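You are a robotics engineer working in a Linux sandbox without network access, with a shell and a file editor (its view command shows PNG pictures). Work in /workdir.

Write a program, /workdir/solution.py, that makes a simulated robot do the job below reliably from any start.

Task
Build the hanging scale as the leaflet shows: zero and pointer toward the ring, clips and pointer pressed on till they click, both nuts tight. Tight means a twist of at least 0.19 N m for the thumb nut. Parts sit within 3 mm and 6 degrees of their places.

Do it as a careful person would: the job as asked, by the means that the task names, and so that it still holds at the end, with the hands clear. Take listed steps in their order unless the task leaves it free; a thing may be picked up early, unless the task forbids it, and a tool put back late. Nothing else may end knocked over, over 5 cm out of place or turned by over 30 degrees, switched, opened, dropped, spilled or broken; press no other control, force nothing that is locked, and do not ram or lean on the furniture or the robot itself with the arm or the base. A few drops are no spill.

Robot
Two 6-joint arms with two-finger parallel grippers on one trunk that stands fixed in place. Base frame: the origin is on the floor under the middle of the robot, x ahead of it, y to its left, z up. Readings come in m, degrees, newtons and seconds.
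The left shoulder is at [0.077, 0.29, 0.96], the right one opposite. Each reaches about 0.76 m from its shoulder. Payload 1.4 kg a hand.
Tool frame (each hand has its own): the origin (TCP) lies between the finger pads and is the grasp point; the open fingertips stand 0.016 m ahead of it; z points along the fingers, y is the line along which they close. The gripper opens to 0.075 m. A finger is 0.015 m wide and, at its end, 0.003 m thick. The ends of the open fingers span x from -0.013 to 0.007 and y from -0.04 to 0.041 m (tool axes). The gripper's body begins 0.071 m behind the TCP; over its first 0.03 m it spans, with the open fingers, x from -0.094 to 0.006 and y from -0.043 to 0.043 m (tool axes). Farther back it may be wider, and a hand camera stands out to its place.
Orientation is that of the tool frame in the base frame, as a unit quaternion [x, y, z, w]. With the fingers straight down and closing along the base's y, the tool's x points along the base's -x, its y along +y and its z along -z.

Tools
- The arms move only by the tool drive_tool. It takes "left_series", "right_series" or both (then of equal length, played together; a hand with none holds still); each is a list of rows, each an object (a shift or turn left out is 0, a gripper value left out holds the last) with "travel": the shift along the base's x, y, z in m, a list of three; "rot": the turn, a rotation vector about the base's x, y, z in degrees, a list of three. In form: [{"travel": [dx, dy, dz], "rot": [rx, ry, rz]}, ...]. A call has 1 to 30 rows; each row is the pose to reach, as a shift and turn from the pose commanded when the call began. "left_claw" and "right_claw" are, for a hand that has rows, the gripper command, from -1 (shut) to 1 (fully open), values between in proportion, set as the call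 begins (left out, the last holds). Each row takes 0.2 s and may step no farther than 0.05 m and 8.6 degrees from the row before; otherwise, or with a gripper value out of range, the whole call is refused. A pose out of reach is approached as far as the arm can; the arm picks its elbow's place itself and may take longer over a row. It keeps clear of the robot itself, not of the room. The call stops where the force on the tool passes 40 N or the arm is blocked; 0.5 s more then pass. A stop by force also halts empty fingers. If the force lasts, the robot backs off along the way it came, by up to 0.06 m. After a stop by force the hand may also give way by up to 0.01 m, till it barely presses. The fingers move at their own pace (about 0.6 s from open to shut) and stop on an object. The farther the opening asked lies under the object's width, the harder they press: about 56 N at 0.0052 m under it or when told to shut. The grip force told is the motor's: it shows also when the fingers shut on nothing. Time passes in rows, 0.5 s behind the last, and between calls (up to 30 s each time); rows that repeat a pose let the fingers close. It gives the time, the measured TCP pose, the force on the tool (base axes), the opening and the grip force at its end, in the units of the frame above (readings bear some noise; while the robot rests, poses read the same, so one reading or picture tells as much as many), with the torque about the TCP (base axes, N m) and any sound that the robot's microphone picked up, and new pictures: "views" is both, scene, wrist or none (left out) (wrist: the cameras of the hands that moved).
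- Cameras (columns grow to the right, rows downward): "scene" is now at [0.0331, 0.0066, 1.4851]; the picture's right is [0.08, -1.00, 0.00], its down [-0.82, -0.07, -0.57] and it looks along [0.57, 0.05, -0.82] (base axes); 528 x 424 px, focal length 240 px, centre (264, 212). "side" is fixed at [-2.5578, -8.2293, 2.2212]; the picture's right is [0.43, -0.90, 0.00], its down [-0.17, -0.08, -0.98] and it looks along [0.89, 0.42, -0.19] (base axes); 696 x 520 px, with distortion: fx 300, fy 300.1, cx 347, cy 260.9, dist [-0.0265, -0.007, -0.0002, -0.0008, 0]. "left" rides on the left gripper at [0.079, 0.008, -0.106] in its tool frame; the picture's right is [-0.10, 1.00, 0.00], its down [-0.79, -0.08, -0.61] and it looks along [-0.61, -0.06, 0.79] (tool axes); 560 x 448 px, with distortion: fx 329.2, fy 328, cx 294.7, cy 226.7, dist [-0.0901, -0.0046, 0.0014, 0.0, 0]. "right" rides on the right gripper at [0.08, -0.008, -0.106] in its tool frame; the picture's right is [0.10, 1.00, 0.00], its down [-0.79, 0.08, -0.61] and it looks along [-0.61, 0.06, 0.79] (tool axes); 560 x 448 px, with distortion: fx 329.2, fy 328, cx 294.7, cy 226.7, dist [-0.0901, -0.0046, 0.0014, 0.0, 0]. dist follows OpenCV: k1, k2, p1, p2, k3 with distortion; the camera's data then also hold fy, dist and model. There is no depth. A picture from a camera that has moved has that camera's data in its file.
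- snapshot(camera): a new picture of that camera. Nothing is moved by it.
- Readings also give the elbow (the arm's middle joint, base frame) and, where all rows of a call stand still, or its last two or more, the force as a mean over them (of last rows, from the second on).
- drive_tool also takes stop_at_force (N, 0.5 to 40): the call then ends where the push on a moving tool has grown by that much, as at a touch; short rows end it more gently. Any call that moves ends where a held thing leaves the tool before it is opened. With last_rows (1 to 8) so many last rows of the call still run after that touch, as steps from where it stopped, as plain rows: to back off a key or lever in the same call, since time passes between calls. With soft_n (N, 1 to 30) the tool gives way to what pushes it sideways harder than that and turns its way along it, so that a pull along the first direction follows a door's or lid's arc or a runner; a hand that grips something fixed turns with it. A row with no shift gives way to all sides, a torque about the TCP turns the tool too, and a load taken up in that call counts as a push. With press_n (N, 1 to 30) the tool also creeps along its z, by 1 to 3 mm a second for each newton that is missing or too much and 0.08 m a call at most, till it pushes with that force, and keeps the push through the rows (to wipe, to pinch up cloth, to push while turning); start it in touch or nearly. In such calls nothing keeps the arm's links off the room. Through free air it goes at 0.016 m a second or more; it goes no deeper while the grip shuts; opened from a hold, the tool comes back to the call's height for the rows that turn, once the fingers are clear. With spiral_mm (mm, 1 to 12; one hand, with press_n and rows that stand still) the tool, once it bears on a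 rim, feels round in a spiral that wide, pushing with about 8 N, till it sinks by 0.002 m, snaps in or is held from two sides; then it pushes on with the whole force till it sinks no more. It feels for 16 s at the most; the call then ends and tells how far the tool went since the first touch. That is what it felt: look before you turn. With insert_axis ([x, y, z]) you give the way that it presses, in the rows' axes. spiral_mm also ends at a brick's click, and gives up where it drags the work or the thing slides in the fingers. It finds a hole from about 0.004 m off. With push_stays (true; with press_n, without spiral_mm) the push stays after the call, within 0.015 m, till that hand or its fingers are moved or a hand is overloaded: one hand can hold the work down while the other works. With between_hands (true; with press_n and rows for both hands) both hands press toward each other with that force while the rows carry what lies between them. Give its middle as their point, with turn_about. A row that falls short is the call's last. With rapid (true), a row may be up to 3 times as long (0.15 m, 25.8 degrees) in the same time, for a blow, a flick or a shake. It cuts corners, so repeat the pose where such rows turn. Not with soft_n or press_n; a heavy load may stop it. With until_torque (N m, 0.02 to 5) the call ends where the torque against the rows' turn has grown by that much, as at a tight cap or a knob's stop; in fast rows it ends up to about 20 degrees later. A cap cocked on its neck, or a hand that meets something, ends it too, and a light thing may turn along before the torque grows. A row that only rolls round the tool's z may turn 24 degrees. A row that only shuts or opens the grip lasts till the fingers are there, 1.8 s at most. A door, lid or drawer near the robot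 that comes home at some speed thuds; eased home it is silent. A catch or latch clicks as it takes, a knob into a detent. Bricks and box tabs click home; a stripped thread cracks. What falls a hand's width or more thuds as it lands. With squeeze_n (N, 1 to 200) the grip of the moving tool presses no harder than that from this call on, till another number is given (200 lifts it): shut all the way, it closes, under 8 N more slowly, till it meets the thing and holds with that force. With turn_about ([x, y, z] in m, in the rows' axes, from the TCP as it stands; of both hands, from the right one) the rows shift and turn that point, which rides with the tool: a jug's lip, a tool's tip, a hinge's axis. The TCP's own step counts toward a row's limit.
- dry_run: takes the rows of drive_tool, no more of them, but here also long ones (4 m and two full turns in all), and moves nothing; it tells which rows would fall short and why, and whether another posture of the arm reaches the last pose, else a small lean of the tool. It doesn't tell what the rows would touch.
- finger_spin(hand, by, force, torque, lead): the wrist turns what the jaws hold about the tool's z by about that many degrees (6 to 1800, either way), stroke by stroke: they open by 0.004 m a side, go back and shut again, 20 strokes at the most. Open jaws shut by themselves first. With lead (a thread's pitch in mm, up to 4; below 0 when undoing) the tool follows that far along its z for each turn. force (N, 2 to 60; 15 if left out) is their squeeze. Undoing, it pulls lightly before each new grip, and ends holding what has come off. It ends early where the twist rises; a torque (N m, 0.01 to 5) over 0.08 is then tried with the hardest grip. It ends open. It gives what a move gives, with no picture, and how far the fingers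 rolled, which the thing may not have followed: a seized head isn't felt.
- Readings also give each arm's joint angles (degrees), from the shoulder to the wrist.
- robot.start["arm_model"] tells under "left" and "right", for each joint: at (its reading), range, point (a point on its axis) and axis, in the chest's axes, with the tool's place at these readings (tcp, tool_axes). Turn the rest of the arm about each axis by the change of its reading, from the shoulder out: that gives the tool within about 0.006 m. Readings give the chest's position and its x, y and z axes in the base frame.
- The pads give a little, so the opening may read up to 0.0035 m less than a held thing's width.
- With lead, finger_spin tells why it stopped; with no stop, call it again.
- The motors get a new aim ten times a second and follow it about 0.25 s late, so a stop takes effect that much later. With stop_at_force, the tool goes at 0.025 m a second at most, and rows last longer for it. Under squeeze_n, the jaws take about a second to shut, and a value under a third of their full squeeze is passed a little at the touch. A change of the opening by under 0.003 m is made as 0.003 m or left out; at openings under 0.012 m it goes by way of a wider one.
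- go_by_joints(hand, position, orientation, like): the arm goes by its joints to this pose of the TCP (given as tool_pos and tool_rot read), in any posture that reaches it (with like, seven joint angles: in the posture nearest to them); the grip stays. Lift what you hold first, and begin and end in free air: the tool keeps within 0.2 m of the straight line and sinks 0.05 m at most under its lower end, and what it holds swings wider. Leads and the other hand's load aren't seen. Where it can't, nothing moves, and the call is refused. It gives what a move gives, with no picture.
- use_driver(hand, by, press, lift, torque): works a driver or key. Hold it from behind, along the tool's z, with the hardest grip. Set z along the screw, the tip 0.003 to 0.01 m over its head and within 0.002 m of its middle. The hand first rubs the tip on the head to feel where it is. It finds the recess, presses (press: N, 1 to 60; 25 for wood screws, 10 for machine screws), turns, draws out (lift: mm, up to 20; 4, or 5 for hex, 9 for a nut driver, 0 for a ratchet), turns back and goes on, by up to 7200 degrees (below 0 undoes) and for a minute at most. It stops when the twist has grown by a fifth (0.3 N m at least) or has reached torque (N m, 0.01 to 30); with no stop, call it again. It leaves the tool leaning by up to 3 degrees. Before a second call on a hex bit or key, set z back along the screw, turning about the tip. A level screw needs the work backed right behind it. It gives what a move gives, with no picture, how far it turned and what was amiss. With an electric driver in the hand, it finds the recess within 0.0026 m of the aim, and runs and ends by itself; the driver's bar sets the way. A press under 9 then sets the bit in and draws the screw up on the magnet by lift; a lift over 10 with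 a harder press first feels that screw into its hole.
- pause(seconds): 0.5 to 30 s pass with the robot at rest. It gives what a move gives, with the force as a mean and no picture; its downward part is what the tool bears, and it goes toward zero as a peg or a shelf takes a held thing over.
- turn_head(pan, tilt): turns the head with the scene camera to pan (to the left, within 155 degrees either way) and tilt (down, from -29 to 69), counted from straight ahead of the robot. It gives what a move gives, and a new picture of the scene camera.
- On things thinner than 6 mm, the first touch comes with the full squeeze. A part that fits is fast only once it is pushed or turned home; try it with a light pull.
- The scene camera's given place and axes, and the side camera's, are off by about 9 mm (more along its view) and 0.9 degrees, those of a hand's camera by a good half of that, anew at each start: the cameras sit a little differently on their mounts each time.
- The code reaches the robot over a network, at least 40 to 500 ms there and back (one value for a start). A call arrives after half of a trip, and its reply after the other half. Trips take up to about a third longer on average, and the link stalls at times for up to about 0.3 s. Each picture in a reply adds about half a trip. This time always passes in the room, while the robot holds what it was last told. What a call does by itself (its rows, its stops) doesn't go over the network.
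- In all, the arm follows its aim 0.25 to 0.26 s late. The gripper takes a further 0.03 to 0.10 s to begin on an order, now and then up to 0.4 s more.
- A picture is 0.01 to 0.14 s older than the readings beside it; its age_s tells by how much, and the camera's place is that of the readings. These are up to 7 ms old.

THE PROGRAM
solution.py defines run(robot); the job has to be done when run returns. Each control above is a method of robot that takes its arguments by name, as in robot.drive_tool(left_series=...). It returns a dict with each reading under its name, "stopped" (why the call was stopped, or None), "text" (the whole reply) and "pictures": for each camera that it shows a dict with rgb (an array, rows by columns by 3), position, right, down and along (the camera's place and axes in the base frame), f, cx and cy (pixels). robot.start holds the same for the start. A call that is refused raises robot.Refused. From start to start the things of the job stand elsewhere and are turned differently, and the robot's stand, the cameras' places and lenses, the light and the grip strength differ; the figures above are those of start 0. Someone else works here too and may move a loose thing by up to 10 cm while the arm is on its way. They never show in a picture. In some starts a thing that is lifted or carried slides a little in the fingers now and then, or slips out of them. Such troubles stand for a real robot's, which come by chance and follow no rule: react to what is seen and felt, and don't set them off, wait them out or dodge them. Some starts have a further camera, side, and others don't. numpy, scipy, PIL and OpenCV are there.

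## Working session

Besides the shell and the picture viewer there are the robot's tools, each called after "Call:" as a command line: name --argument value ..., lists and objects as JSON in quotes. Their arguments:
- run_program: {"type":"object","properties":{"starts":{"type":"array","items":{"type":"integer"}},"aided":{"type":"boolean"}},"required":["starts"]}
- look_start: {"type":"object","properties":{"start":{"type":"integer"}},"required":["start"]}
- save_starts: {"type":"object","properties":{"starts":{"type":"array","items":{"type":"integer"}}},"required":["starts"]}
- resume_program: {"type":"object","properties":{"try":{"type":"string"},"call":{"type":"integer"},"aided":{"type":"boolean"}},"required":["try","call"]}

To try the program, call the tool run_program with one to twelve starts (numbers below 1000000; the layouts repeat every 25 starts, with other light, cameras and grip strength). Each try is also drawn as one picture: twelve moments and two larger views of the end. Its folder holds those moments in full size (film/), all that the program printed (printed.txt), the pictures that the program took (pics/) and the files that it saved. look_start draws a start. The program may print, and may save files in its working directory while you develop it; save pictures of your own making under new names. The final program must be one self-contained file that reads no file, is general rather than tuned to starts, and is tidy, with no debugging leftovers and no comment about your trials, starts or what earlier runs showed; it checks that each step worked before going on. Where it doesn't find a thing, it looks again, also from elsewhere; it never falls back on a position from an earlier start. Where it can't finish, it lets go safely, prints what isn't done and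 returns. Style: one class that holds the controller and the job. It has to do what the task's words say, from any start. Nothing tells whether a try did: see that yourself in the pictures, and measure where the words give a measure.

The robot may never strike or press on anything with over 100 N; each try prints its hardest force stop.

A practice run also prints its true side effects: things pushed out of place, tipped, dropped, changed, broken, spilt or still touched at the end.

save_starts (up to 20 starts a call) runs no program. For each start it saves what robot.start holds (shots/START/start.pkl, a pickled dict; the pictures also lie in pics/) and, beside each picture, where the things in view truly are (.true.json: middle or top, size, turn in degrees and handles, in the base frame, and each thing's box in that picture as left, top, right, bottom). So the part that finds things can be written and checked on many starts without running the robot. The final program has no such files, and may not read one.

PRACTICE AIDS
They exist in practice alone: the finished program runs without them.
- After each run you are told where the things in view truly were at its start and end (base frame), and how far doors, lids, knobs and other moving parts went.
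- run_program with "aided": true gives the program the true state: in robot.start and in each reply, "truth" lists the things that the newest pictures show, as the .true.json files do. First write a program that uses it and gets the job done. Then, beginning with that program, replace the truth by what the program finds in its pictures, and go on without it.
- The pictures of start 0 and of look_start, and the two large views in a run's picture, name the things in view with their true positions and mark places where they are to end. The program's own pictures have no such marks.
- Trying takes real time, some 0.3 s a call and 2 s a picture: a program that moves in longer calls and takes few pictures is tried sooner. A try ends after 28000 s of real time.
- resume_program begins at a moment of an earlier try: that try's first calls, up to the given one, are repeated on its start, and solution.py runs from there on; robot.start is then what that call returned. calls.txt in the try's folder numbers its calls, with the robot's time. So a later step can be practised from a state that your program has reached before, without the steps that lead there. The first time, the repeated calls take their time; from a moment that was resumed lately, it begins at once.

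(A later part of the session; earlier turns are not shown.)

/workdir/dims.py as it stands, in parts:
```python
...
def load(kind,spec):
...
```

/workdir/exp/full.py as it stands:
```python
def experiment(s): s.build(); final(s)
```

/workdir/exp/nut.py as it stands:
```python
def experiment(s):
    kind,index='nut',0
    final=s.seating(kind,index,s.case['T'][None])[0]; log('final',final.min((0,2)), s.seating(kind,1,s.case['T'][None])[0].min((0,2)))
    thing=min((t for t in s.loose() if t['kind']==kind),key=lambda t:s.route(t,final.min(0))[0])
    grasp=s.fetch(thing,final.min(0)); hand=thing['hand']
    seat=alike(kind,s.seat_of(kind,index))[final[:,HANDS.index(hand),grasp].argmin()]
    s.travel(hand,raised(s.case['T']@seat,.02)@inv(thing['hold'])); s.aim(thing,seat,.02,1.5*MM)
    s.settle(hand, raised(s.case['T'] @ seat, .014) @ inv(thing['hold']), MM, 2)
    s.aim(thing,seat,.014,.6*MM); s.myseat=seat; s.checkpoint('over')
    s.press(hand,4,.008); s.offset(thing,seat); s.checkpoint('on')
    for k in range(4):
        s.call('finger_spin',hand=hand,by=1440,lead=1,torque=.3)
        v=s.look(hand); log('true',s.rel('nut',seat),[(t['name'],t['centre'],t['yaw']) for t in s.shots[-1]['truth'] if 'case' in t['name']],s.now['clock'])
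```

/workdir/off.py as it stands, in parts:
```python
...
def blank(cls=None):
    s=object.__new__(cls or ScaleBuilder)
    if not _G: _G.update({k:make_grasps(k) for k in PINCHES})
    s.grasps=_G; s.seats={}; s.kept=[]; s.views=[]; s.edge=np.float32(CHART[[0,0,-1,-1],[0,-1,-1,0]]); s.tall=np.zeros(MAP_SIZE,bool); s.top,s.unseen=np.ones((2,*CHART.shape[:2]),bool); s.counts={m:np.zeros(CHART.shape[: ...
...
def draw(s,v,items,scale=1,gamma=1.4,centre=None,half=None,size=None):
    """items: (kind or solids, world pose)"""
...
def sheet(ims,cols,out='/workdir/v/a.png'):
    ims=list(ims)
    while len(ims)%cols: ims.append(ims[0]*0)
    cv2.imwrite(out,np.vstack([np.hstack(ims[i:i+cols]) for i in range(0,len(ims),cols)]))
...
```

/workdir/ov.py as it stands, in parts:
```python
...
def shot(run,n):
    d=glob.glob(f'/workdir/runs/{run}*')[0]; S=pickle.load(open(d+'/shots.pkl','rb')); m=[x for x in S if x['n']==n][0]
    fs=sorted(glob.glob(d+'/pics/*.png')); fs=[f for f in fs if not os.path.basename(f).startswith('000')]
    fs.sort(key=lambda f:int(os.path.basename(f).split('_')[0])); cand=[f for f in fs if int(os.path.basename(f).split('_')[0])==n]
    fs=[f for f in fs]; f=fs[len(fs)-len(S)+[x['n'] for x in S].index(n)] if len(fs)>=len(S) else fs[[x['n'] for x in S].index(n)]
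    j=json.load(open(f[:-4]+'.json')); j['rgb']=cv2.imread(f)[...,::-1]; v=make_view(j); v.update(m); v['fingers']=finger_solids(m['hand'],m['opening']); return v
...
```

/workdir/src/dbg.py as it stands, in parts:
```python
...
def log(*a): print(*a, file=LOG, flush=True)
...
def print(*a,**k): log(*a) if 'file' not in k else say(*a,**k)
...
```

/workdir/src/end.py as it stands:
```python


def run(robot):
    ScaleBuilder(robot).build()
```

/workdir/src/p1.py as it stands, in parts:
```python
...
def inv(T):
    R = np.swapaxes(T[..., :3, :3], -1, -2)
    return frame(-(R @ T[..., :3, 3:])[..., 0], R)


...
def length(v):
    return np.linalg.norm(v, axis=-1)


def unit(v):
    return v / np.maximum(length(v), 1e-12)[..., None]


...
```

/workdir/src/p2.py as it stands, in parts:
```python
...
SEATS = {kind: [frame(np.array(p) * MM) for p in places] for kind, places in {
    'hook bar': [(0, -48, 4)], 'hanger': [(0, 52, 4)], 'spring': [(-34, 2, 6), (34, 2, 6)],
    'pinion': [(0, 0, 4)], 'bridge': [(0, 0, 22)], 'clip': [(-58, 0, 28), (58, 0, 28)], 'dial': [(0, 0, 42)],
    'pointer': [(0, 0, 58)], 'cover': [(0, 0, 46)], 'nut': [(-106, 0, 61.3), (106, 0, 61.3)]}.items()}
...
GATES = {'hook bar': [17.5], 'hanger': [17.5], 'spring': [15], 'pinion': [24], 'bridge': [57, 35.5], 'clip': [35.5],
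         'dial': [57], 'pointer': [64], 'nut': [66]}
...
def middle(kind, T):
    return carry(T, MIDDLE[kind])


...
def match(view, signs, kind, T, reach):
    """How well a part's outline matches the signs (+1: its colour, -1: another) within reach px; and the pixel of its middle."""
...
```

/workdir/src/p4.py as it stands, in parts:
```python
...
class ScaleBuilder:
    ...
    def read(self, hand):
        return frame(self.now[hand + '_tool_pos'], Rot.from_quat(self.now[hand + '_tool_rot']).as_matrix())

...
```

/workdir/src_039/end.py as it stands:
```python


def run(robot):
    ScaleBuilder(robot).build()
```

View /workdir/v/a.png

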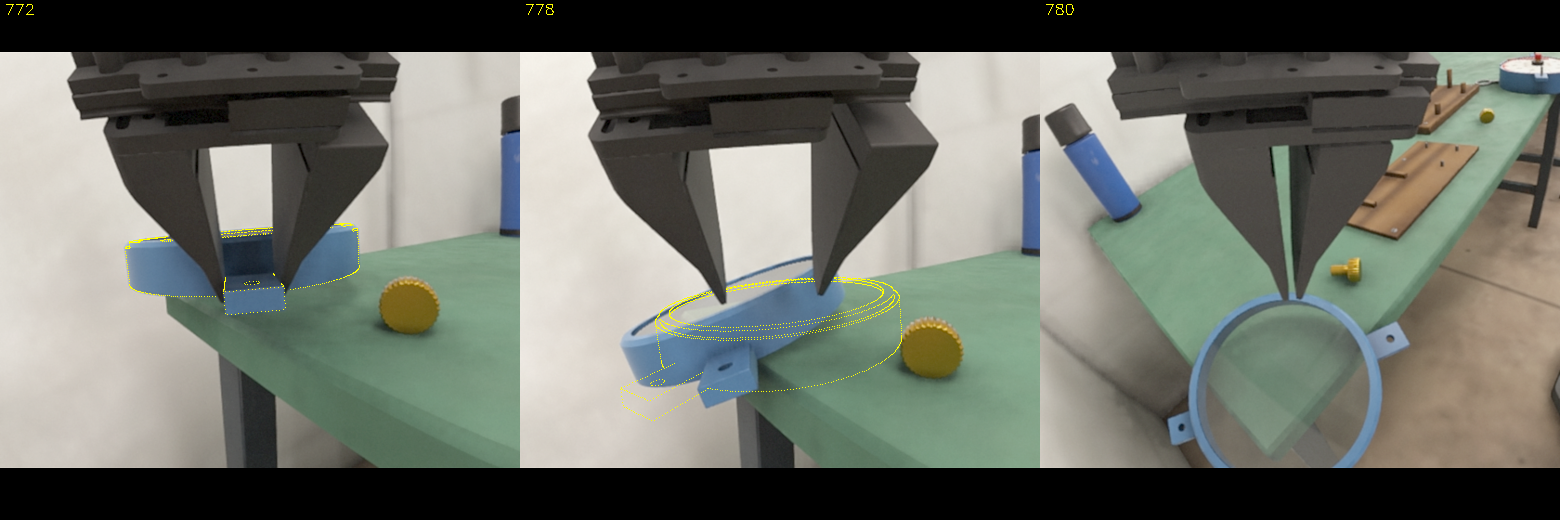

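```bash
cd /workdir && sed -i "s/m=\[x for x in S if x\['n'\]==n\]\[0\]/m=min(S,key=lambda x:abs(x['n']-n)); n=m['n']/" ov.py && python ov.py 047_start108 4 390 658:nut:70 674:-:70 744:nut:70 746:nut:70 939:nut:70 941:-:70 979:nut:70 990:nut:70 2>&1 | tail -1; grep "see #\(939\|941\|658\|674\)" runs/047_start108/log.txt | cut -c1-100
```

```text
  see #658 l nut 0.41 34 [ 0.  -0.1  0.   0.  -0.  -0. ]
  see #658 l nut 0.44 35 [-0.2 -0.8  0.3 -0.  -0.   0. ]
  see #658 l case 0.55 336 [ 0.1 -0.8  0.   0.  -0.   0.1]
  see #658 l case 0.55 338 [ 0.1 -0.8  0.   0.  -0.   0.1]
  see #658 l case 0.63 67 [ 0.1 -0.9  0.   0.  -0.   0.1]
  see #674 l nut 0.41 33 [-0. -0.  0. -0.  0.  0.]
  see #674 l nut 0.43 34 [ 0.  -0.3  0.1 -0.  -0.   0. ]
  see #674 l case 0.58 347 [ 0.5  1.  -0.   0.   0.   0. ]
  see #674 l case 0.85 78 [ 0.7  1.3 -0.   0.   0.   0. ]
  see #939 r nut 0.4 35 [ 0.   0.1 -0.  -0.   0.   0. ]
  see #939 r nut 0.43 37 [ 0.3 -0.  -0.4  0.   0.   0. ]
  see #939 r case 0.55 309 [-0.1  0.5 -0.   0.   0.   0. ]
  see #939 r case 0.8 57 [-0.4  0.4 -0.   0.   0.   0. ]
  see #941 r nut 0.42 39 [ 0.  -0.1  0.   0.   0.   0. ]
  see #941 r nut 0.41 39 [ 0.3 -0.3 -0.4  0.   0.   0. ]
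  see #941 r case 0.43 233 [-0.6  0.  -0.  -0.   0.  -0.1]
  see #941 r case 0.42 229 [-0.6 -0.  -0.  -0.   0.  -0.1]
  see #941 r case 0.86 55 [-0.5  0.1 -0.  -0.   0.  -0.1]
```

View /workdir/v/a.png

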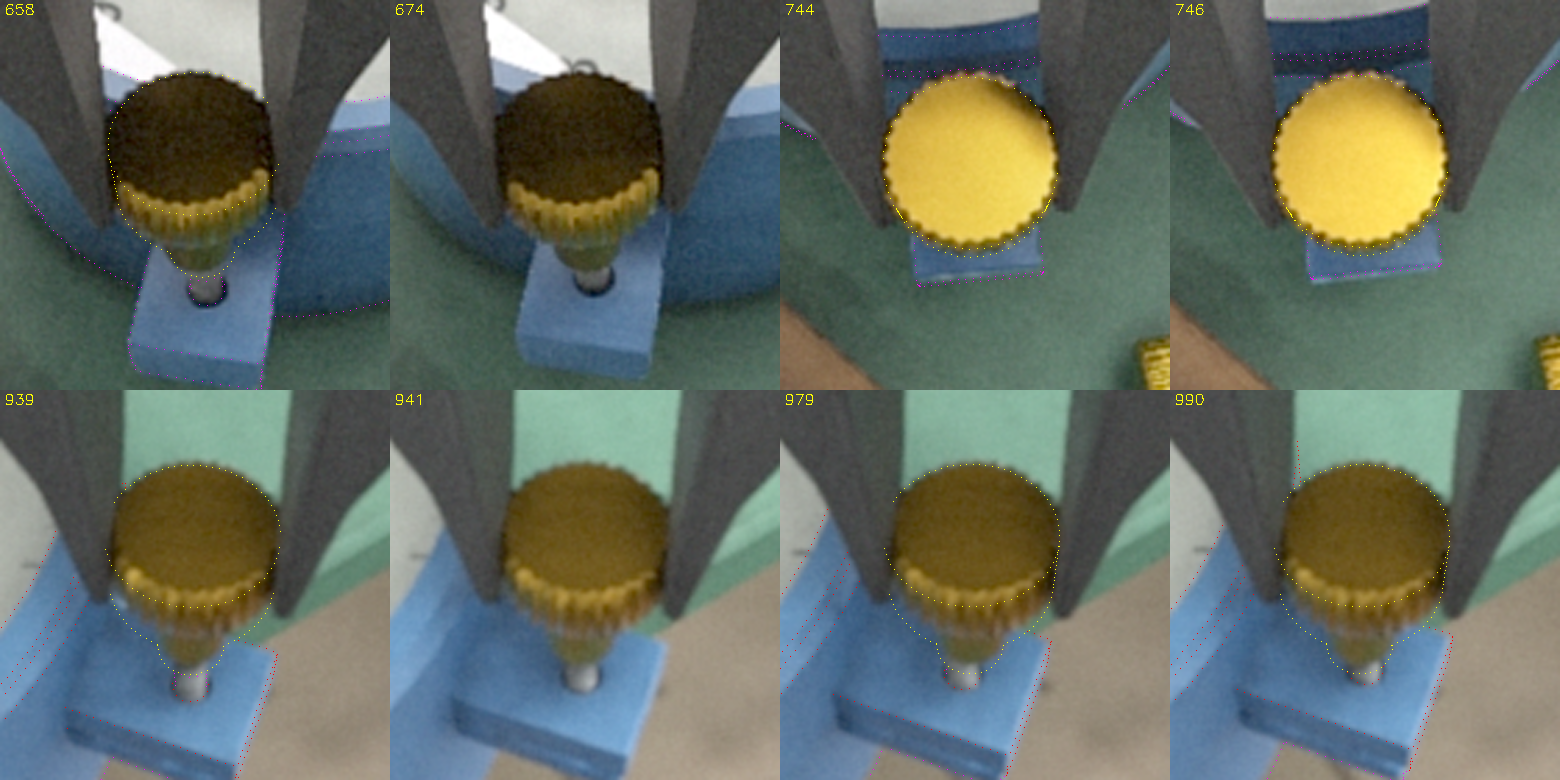

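```bash
cd /workdir && cat dims.py; cat nut.py; python - <<'EOF'
import pickle,glob,numpy as np
exec(open('/workdir/off.py').read())
for d in sorted(glob.glob('/workdir/runs/047*')):
    S=pickle.load(open(d+'/shots.pkl','rb')); out=[]
    for m in S:
        ff=[f for f in m['fits'] if f[0]=='nut']
        if ff:
            f=max(ff,key=lambda f:f[2]); T=inv(m['camera'])@f[1]; c=middle('nut',T); a=np.degrees(np.arccos(-T[:3,2]@unit(c)))
            if 60<a<120 and length(c)<.17: out.append('%d:a%.0f d%.0f s%.2f'%(m['n'],a,length(c)*1e3,f[2]))
    print(d[-3:],out[:12])
EOF
```

```text
# dims.py: coordinate search of a part's dimensions on stored shots
exec(open('/workdir/ov.py').read().split("if __name__")[0])
def load(kind,spec):
    out=[]
    for run,ns in spec:
        for n in ns:
            v=shot(run,n); Ci=inv(v['camera']); ff=[f for f in v['fits'] if f[0]==kind]; T=ff[0][1]
            me=min([i for i,p in enumerate(v['poses']) if p[0]==kind],key=lambda i:length(v['poses'][i][1][:3,3]-T[:3,3]))
            cf=[f for f in v['fits'] if f[0]=='case']; C0=[P for k,P,_,_ in v['poses'] if k=='case'][0]; D=cf[-1][1]@inv(C0) if cf else np.eye(4)
            v['others']=[(v['fingers'],inv(v['mount']))]+[(SHAPES[k],Ci@(D@P if k=='case' or se else P)) for i,(k,P,h,se) in enumerate(v['poses']) if i!=me]
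            v['T']=T; out.append(v)
    return out
def search(views,make,p,steps,err=(2,.7,.05,2),rounds=3):
    def score(ps):
        tot=np.zeros(len(ps))
        for v in views:
            for j,q in enumerate(ps):
                S=make(*q); f=fit(v,S,inv(v['camera'])@v['T'],doubt(v['T'],*err),v['others'],(4,3,2),spacing=2.)
                e=edges(v,S,f['T'],v['others'],2.); _,o,g=find_edges(v,e,f['T'],3); tot[j]+=np.mean(np.where(g>.025,np.exp(-o**2/.72),0))
        return tot/len(views)
    p=np.array(p,float); steps=np.array(steps,float)
    for r in range(rounds):
        for i in range(len(p)):
            if steps[i]:
                ps=[p+np.eye(len(p))[i]*steps[i]*k for k in(-2,-1,0,1,2)]; sc=score(ps); p=ps[sc.argmax()]
        print(p,round(sc.max(),3)); steps*=.6
    return p
import sys
exec(open('/workdir/ov.py').read().split("if __name__")[0])
exec(open('/workdir/src/dbg.py').read().split("class Counter")[0].replace("LOG = open('log.txt', 'w')","").replace("import pickle, time, traceback, os",""))
EAR=lambda k:[box(k*84,k*118,-12.3,12.3,39.6,45.2,'blue'),tube(k*106,0,45.2,64.4,2.9,'steel'),box(k*84,k*119,-12.2,12.2,46,55.6,'blue'),hole(k*106,0,55.6,3.35)]
for run in sys.argv[1:]:
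    S=pickle.load(open(glob.glob(f'/workdir/runs/{run}*')[0]+'/shots.pkl','rb')); held=[m for m in S if m['tag'] in('insert',) and any(k=='nut' and h==m['hand'] for k,T,h,se in m['poses'] if h)]
    R=[]
    for m in held[::2][:22]:
        v=shot(run,m['n']); s=blank(); h=v['hand']; tool=v['camera']@inv(v['mount']); s.mount={h:v['mount']}; s.tool=lambda h:tool; s.root={h:np.zeros(3) for h in HANDS}; s.camera=lambda v:v['camera']; s.opening=lambda h:v['opening']; s.bench=.74
        C=[T for k,T,hh,se in v['poses'] if k=='case'][0]
        s.things=[dict(kind=k,T=P,hand=hh,seat=inv(C)@P if se else None,hold=inv(tool)@P) for k,P,hh,se in v['poses']]; t=[t for t in s.things if t['hand']][0]
        tr=[x for x in m['truth'] if x['name'] in NAMES]; c=[true_pose(x) for x in tr if 'case' in x['name']][0]
        k=np.sign((inv(C)@s.pose(t))[0,3]); seat=SEATS['nut'][int(k>0)]
        true=min((mmdeg(gap(seat,inv(c)@true_pose(x)))[:3] for x in tr if 'nut' in x['name']),key=length)
        row=[]; N=s.see(v,t,(.3,.3,.05,.5))['T']
        def err(T): return mmdeg(gap(seat,inv(T)@N))[:3]-true
        f=s.see(v,s.case,(3,2,.5,2),8); row+=[*err(f['T']),f['share']*10]
        cov=s.all('cover')[0]; cov['seat']=min(alike('cover',SEATS['cover'][0]),key=lambda T:length(gap(T,cov['seat'])))
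        f=s.see(v,s.case,(3,2,.5,2),8); row+=[*err(f['T']),f['share']*10]; s.case['T']=f['T']
        rest=[([x for x in SHAPES['cover'][:2]],f['seen']@cov['seat'])]+[(v['fingers'],inv(v['mount'])),(SHAPES['nut'],inv(v['camera'])@N)]
        g=fit(v,EAR(k),f['seen'],doubt(f['T'],1.5,.3,.05,.05),rest,(4,3,2),spacing=1.5); row+=[*err(v['camera']@g['T']),g['share']*10]
        R.append(row)
    R=np.array(R); print(run,len(R),'\nmean',R.mean(0),'\nsd  ',R.std(0))
107 []
108 ['605:a89 d156 s0.83', '611:a88 d138 s0.67', '613:a89 d139 s0.70', '621:a78 d140 s0.61', '892:a84 d152 s0.81', '898:a83 d137 s0.72', '900:a83 d137 s0.63', '906:a72 d139 s0.59']
109 []
110 ['667:a91 d152 s0.80', '672:a91 d135 s0.66', '674:a91 d134 s0.66', '682:a78 d137 s0.60', '1010:a114 d165 s0.61', '1012:a119 d144 s0.58', '1025:a117 d155 s0.74']
111 ['1333:a82 d152 s0.66', '1339:a81 d137 s0.68', '1341:a81 d136 s0.78', '1347:a70 d142 s0.64']
112 ['100:a119 d165 s0.59', '118:a120 d157 s0.59']
113 []
114 []
```

```bash
cd /workdir && cat > zoom.py <<'EOF'
# zoom.py cols size kind RUN:n ... : best fit of that kind, zoomed in
import sys
exec(open('/workdir/ov.py').read().split("if __name__")[0])
cols,size,kind=int(sys.argv[1]),int(sys.argv[2]),sys.argv[3]; ims=[]
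for a in sys.argv[4:]:
    run,n=a.split(':'); v=shot(run,int(n)); s=blank(); s.mount={v['hand']:v['mount']}
    T=max((f for f in v['fits'] if f[0]==kind),key=lambda f:f[2])[1]; ims.append(draw(s,v,[(kind,T)],size=size,gamma=1.8)); cv2.putText(ims[-1],a[-7:],(4,14),0,.5,(0,255,255))
sheet(ims,cols)
EOF
python zoom.py 3 500 nut 047_start108:611 047_start108:892 047_start110:672 047_start111:1341 047_start110:1012 047_start108:621
```

```text
(no output)
```

View /workdir/v/a.png

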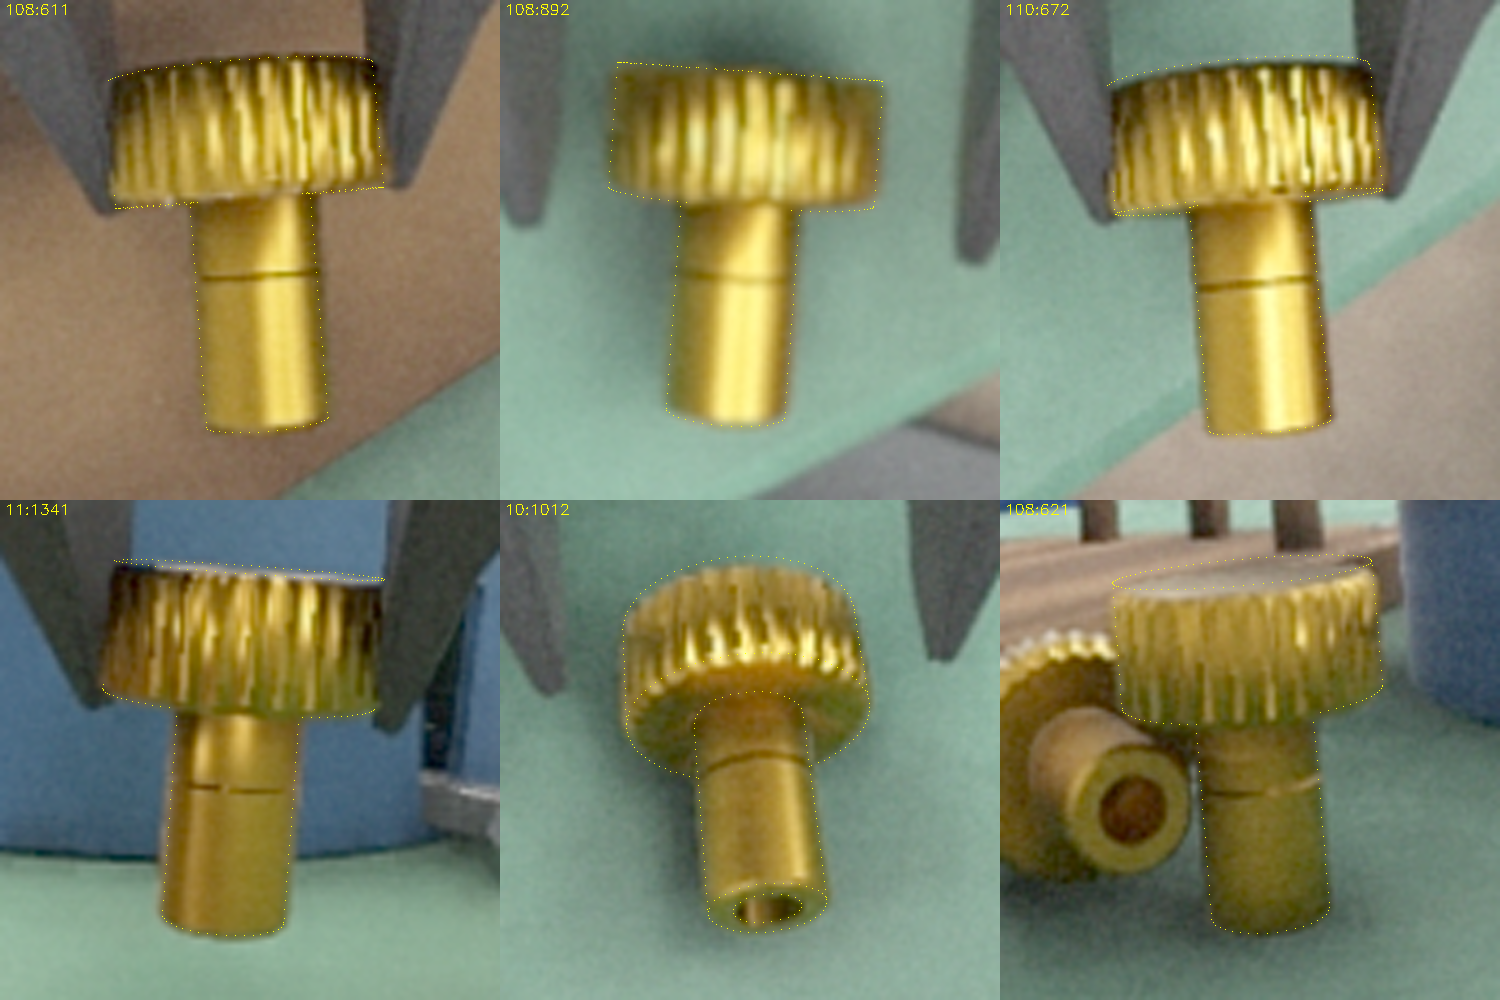

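```bash
cd /workdir; cat build.py; cat exp/rest.py; ls exp; sed -n '938,941p' runs/047_start108/calls.txt | cut -c1-200; sed -n '868,871p' runs/047_start111/calls.txt | cut -c1-200
```

```text
import sys,glob,os
# build.py [experiment file [run_folder:call]] -> solution.py
os.chdir('/workdir')
parts=sorted(glob.glob('src/p*.py'))+(['src/dbg.py',sys.argv[1]] if sys.argv[1:] else ['src/end.py'])
text=''.join(open(f).read() for f in parts)
if sys.argv[1:]:
    ck=None
    if sys.argv[2:]:
        ck=[]
        for a in sys.argv[2:]:
            run,n=a.split(':'); c=glob.glob(f'/workdir/runs/{run}*/ck_{n}.pkl'); assert len(c)==1,c; ck+=c
    text+='\nRESUME=%r\n'%ck
compile(text,'solution.py','exec'); open('solution.py','w').write(text)
def experiment(s):
    if s.site is None: s.persist(s.move_case,ORDER)
    for k,i in ORDER[:STOP]:
        t=s.fitted(k,i)
        if not t or k=='nut' and t['seat'][2,3]>.059: s.persist(s.do_step,k,i)
    if STOP==13: final(s)
STOP=13
back.py
body.py
clip.py
ear.py
full.py
move.py
nut.py
rest.py
rest2.py
spin.py
spiral.py
stiff.py
survey.py
touch.py
tq.py
938 1527.7 s drive_tool
939 1527.9 s snapshot
940 1531.0 s drive_tool
941 1531.1 s snapshot
868 1206.0 s drive_tool
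869 1206.8 s drive_tool
870 1209.8 s drive_tool
871 1209.8 s snapshot
```

```bash
cd /workdir && cat > solution.py <<'EOF'
import numpy as np
def run(robot):
    s=robot.start; h=max(('left','right'),key=lambda h:s[h+'_finger_force']*(s[h+'_grip_width']>.01))
    def show(tag):
        r=robot.snapshot(camera=h); p=np.array(s[h+'_tool_pos'])
        print(tag,[(t['name'][-5:],[round(x*1e3) for x in t['centre']],t['yaw'],t['tilt']) for t in r['truth'] if t['name'] in('scale case','glazed cover') or 'nut' in t['name'] and np.linalg.norm(t['centre']-p)<.05])
    show('before'); t=s['clock']
    for k in range(2):
        r=robot.drive_tool(**{h+'_series':[{}]*5},press_n=7,spiral_mm=4,insert_axis=[0,0,-1])
        d=(np.array(r[h+'_tool_pos'])-s[h+'_tool_pos'])*1e3
        print(d.round(1),r[h+'_ft_force'],round(r['clock']-t,1),(r['stopped'] or '')[:70]); show('after')
        if d[2]<-2.5: break
EOF
```

```text
(no output)
```

Call:
resume_program --try "runs/047_start108" --call 940 --aided true

```text
start 108: the program ran to its end; ended at 1566 s after 5 calls; force stops 0; side effects: scale nut0 is still touched; picture: runs/048_start108/film.png
truly, at the start (base frame, m): ring hanger middle [0.47, -0.483, 0.748], turned -102.0 degrees; hook bar middle [0.637, -0.154, 0.748], turned -95.0 degrees; coil spring middle [0.464, -0.037, 0.746], turned 0.0 degrees; coil spring middle [0.47, -0.165, 0.746], turned -128.0 degrees; brass pinion middle [0.47, 0.245, 0.778], turned -90.0 degrees; bearing bridge middle [0.47, 0.392, 0.76], turned -90.0 degrees; scale dial middle [0.703, -0.355, 0.745], turned 143.0 degrees; glazed cover middle [0.745, 0.417, 0.755], turned -63.0 degrees; scale pointer middle [0.44, -0.353, 0.746], turned 125.0 degrees;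 push clip middle [0.47, 0.524, 0.746], turned -151.0 degrees; thumb nut middle [0.423, 0.216, 0.761], turned -106.0 degrees; push clip middle [0.422, 0.273, 0.754], turned -132.0 degrees; thumb nut middle [0.418, 0.412, 0.761], turned 151.0 degrees; scale case middle [0.575, 0.05, 0.791], turned -90.0 degrees
truly, at the end (base frame, m): hook bar middle [0.355, 0.068, 0.752], turned -144.0 degrees; coil spring middle [0.365, -0.003, 0.753], turned -144.0 degrees; brass pinion middle [0.391, 0.019, 0.774], turned -144.0 degrees; bearing bridge middle [0.391, 0.019, 0.765], turned 36.0 degrees; scale dial middle [0.391, 0.019, 0.788], turned -143.0 degrees; glazed cover middle [0.391, 0.019, 0.801], turned -144.0 degrees; scale pointer middle [0.404, 0.001, 0.803], turned -144.0 degrees; push clip middle [0.345, -0.015, 0.774], turned -101.0 degrees; thumb nut middle [0.308, -0.046, 0.822], turned 65.0 degrees; push clip middle [0.438, 0.053, 0.774], turned -171.0 degrees; thumb nut middle [0.477, 0.081, 0.813], turned -69.0 degrees; scale case middle [0.391, 0.019, 0.773], turned -144.0 degrees
before [('cover', [391, 19, 801], -143.0, 0), ('b nut', [308, -46, 822], 66.0, 1), (' case', [391, 19, 773], -144.0, 0)]
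[-0.1 -0.6 -0.4] [0.9, 0.5, 10.2] 17.1 
after [('cover', [391, 19, 801], -144.0, 0), ('b nut', [308, -46, 822], 65.0, 2), (' case', [391, 19, 773], -144.0, 0)]
[-0.1 -1.  -0.4] [-1.9, -2.7, 8.1] 34.2 
after [('cover', [391, 19, 801], -144.0, 0), ('b nut', [308, -46, 822], 65.0, 2), (' case', [391, 19, 773], -144.0, 0)]
```

Call:
resume_program --try "runs/047_start110" --call 715 --aided true

```text
start 110: the program ran to its end; ended at 1296 s after 5 calls; force stops 0; side effects: scale nut1 is still touched; picture: runs/049_start110/film.png
truly, at the start (base frame, m): ring hanger middle [0.48, -0.23, 0.748], turned -168.0 degrees; hook bar middle [0.618, -0.1, 0.748], turned -88.0 degrees; coil spring middle [0.429, -0.101, 0.746], turned -71.0 degrees; coil spring middle [0.443, 0.012, 0.746], turned 22.0 degrees; brass pinion middle [0.47, 0.295, 0.778], turned -90.0 degrees; bearing bridge middle [0.461, 0.386, 0.759], turned -85.0 degrees; scale dial middle [0.766, -0.333, 0.745], turned -18.0 degrees; glazed cover middle [0.689, 0.475, 0.755], turned -49.0 degrees; scale pointer middle [0.428, -0.372, 0.746], turned 173.0 degrees; push clip middle [0.408, 0.148, 0.746], turned -44.0 degrees; thumb nut middle [0.424, 0.196, 0.753], turned 159.0 degrees; push clip middle [0.402, 0.241, 0.746], turned -144.0 degrees; thumb nut middle [0.352, 0.317, 0.753], turned 150.0 degrees; scale case middle [0.575, 0.1, 0.791], turned -90.0 degrees
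truly, at the end (base frame, m): ring hanger middle [0.471, -0.058, 0.752], turned -120.0 degrees; hook bar middle [0.338, 0.018, 0.752], turned -120.0 degrees; brass pinion middle [0.39, -0.012, 0.774], turned -132.0 degrees; scale dial middle [0.39, -0.011, 0.787], turned -121.0 degrees; glazed cover middle [0.391, -0.011, 0.801], turned -120.0 degrees; scale pointer middle [0.409, -0.023, 0.803], turned -121.0 degrees; thumb nut middle [0.424, 0.196, 0.753], turned 159.0 degrees; thumb nut middle [0.442, 0.078, 0.822], turned 59.0 degrees; scale case middle [0.39, -0.012, 0.773], turned -120.0 degrees
before [('cover', [391, -11, 801], -120.0, 0), ('b nut', [441, 78, 822], 59.0, 0), (' case', [390, -12, 773], -120.0, 0)]
[-0.1  0.6 -1. ] [-5.4, 2.6, 8.4] 17.7 
after [('cover', [391, -11, 801], -120.0, 0), ('b nut', [442, 78, 822], 60.0, 2), (' case', [390, -12, 773], -120.0, 0)]
[-0.3  0.4 -1.2] [-5.3, 2.9, 9.7] 35.2 
after [('cover', [391, -11, 801], -120.0, 0), ('b nut', [442, 78, 822], 59.0, 3), (' case', [390, -12, 773], -120.0, 0)]
```

Call:
resume_program --try "runs/047_start111" --call 870 --aided true

```text
start 111: the program ran to its end; ended at 1234 s after 5 calls; force stops 0; side effects: scale case is still touched; scale cover is still touched; picture: runs/050_start111/film.png
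truly, at the start (base frame, m): ring hanger middle [0.402, -0.275, 0.748], turned 110.0 degrees; hook bar middle [0.567, -0.281, 0.748], turned -106.0 degrees; coil spring middle [0.401, -0.175, 0.746], turned -100.0 degrees; coil spring middle [0.435, -0.046, 0.746], turned -31.0 degrees; brass pinion middle [0.47, 0.145, 0.778], turned -90.0 degrees; bearing bridge middle [0.45, 0.243, 0.759], turned -95.0 degrees; scale dial middle [0.619, -0.462, 0.745], turned 19.0 degrees; glazed cover middle [0.693, 0.238, 0.755], turned -81.0 degrees; scale pointer middle [0.423, -0.523, 0.746], turned 45.0 degrees; push clip middle [0.555, 0.133, 0.746], turned 95.0 degrees; thumb nut middle [0.359, 0.002, 0.753], turned -63.0 degrees; push clip middle [0.446, 0.029, 0.746], turned -180.0 degrees; thumb nut middle [0.362, -0.111, 0.753], turned 123.0 degrees; scale case middle [0.575, -0.05, 0.791], turned -90.0 degrees
truly, at the end (base frame, m): hook bar middle [0.365, 0.07, 0.752], turned -150.0 degrees; scale dial middle [0.396, 0.018, 0.788], turned -149.0 degrees; glazed cover middle [0.395, 0.018, 0.804], turned 30.0 degrees; thumb nut middle [0.43, 0.443, 0.756], turned 96.0 degrees; thumb nut middle [0.362, -0.111, 0.753], turned 123.0 degrees; scale case middle [0.396, 0.018, 0.773], turned -150.0 degrees
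before [('cover', [398, 19, 823], 30.0, 1), (' case', [396, 18, 773], -149.0, 0)]
[-2.9 -1.6 -0.2] [2.5, -2.8, 8.5] 16.8 
after [('cover', [398, 18, 829], 30.0, 4), (' case', [397, 18, 773], -149.0, 0)]
[ -5.3  -3.3 -18.9] [0.5, 0.8, 1.6] 24.0 stopped in row 5 (left hand): it sank and bears again, or is held from
after [('cover', [395, 18, 804], 30.0, 1), (' case', [396, 18, 773], -150.0, 0)]
```

```bash
cd /workdir; python build.py exp/full.py; cat > aimerr.py <<'EOF'
# aimerr.py RUN.. : true minus estimated offset near the gate, along (away from camera) and across the view, per insertion
import sys,re
exec(open('/workdir/off.py').read())
rows={}
for d in sorted(sum((glob.glob(f'/workdir/runs/{r}*') for r in sys.argv[1:]),[])):
    if not os.path.exists(d+'/shots.pkl'): continue
    S={m['n']:m for m in pickle.load(open(d+'/shots.pkl','rb'))}; ep=None; felt=False
    for l in open(d+'/log.txt'):
        m=re.match(r'> (insert|cap) (.*) \[call (\d+)',l)
        if m: ep=(m[2],d[-3:],m[3]); felt=False
        elif l.startswith('>'): ep=None
        m=re.match(r'  offset #(\d+) \[(.*)\] true \[(.*)\]',l)
        if m and ep and int(m[1]) in S:
            e,t=[np.array(x.split(),float) for x in m.groups()[1:]]; sh=S[int(m[1])]; k=ep[0]
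            g=22 if k=='cover' else GATES[k][0]-SEATS[k][0][2,3]*1e3
            if not g-2<t[2]<g+8 or t[4]>3: continue
            C=[T for kk,T,h,se in sh['poses'] if kk=='case'][0]; P=[T for kk,T,h,se in sh['poses'] if h][0]
            r=C[:3,:3].T@unit(P[:3,3]-sh['camera'][:3,3]); u=unit(r[:2]); x=t[:3]-e[:3]
            rows.setdefault(ep,[]).append([u@x[:2],np.cross(u,x[:2]),x[2],np.degrees(np.arccos(-r[2]))])
for k in SEATS:
    R=[(ep,np.mean(r,0),len(r)) for ep,r in rows.items() if ep[0]==k]
    if not R: continue
    M=np.array([r[1] for r in R]); print(k,len(R),'mean',M.mean(0),'sd',M.std(0))
    if k in('nut','cover'):
        for ep,m,n in R: print('    ',ep[1:],n,m)
EOF
python aimerr.py 047 046 039 2>&1 | grep -v Warn
```

```text
  rows.setdefault(ep,[]).append([u@x[:2],np.cross(u,x[:2]),x[2],np.degrees(np.arccos(-r[2]))])
hook bar 13 mean [-0.8  0.4 -0.9 29.5] sd [0.6 0.3 0.7 8.6]
hanger 17 mean [ 0.  -0.1 -0.1 34.4] sd [ 1.2  0.4  1.1 13.6]
spring 22 mean [ 0.1  0.1  0.  33.6] sd [0.4 0.3 0.5 4.8]
pinion 10 mean [ 0.1 -0.2 -0.6 23.5] sd [1.1 0.7 0.7 4.7]
bridge 9 mean [-0.6  0.   1.2 30.7] sd [1.  0.4 1.  3.5]
clip 17 mean [ 0.6  0.2 -0.1 32.6] sd [0.7 0.4 0.8 2. ]
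dial 8 mean [ 0.5 -0.2  0.2 31.4] sd [0.8 0.6 0.8 8.9]
pointer 8 mean [ 0.9 -0.1 -0.2 34.4] sd [0.6 0.5 0.7 2.9]
cover 4 mean [ 1.5  0.7 -1.1 38.6] sd [ 1.1  0.3  2.  30.1]
     ('101', '764') 1 [ 1.8  0.4 -4.5 56.6]
     ('105', '1082') 13 [-0.2  0.9  0.9 78.5]
     ('111', '855') 5 [ 2.8  1.2 -0.4 13. ]
     ('111', '974') 1 [ 1.6  0.6 -0.3  6. ]
nut 11 mean [ 0.5  0.1 -0.9 18.3] sd [ 1.5  1.1  0.5 10.7]
     ('101', '828') 4 [-0.5 -1.1 -0.8 30.9]
     ('101', '1016') 3 [-0.5  1.7 -1.   3.5]
     ('108', '643') 15 [ 1.3  0.9 -1.8 28.4]
     ('108', '727') 2 [-1.6 -1.6 -1.1  9.3]
     ('108', '923') 28 [ 3.6 -0.7 -0.2 29.4]
     ('108', '1065') 5 [ 1.1  1.4 -0.9  9.9]
     ('110', '706') 36 [ 2.  -0.8 -1.8 29.8]
     ('110', '872') 2 [-1.  -0.7 -0.4 11.5]
     ('110', '1048') 4 [-0.9  1.3 -0.5  3.4]
     ('111', '1040') 1 [-0.1  0.8 -1.1 17.4]
     ('111', '1367') 5 [ 1.8 -0.1 -0.2 28. ]
```

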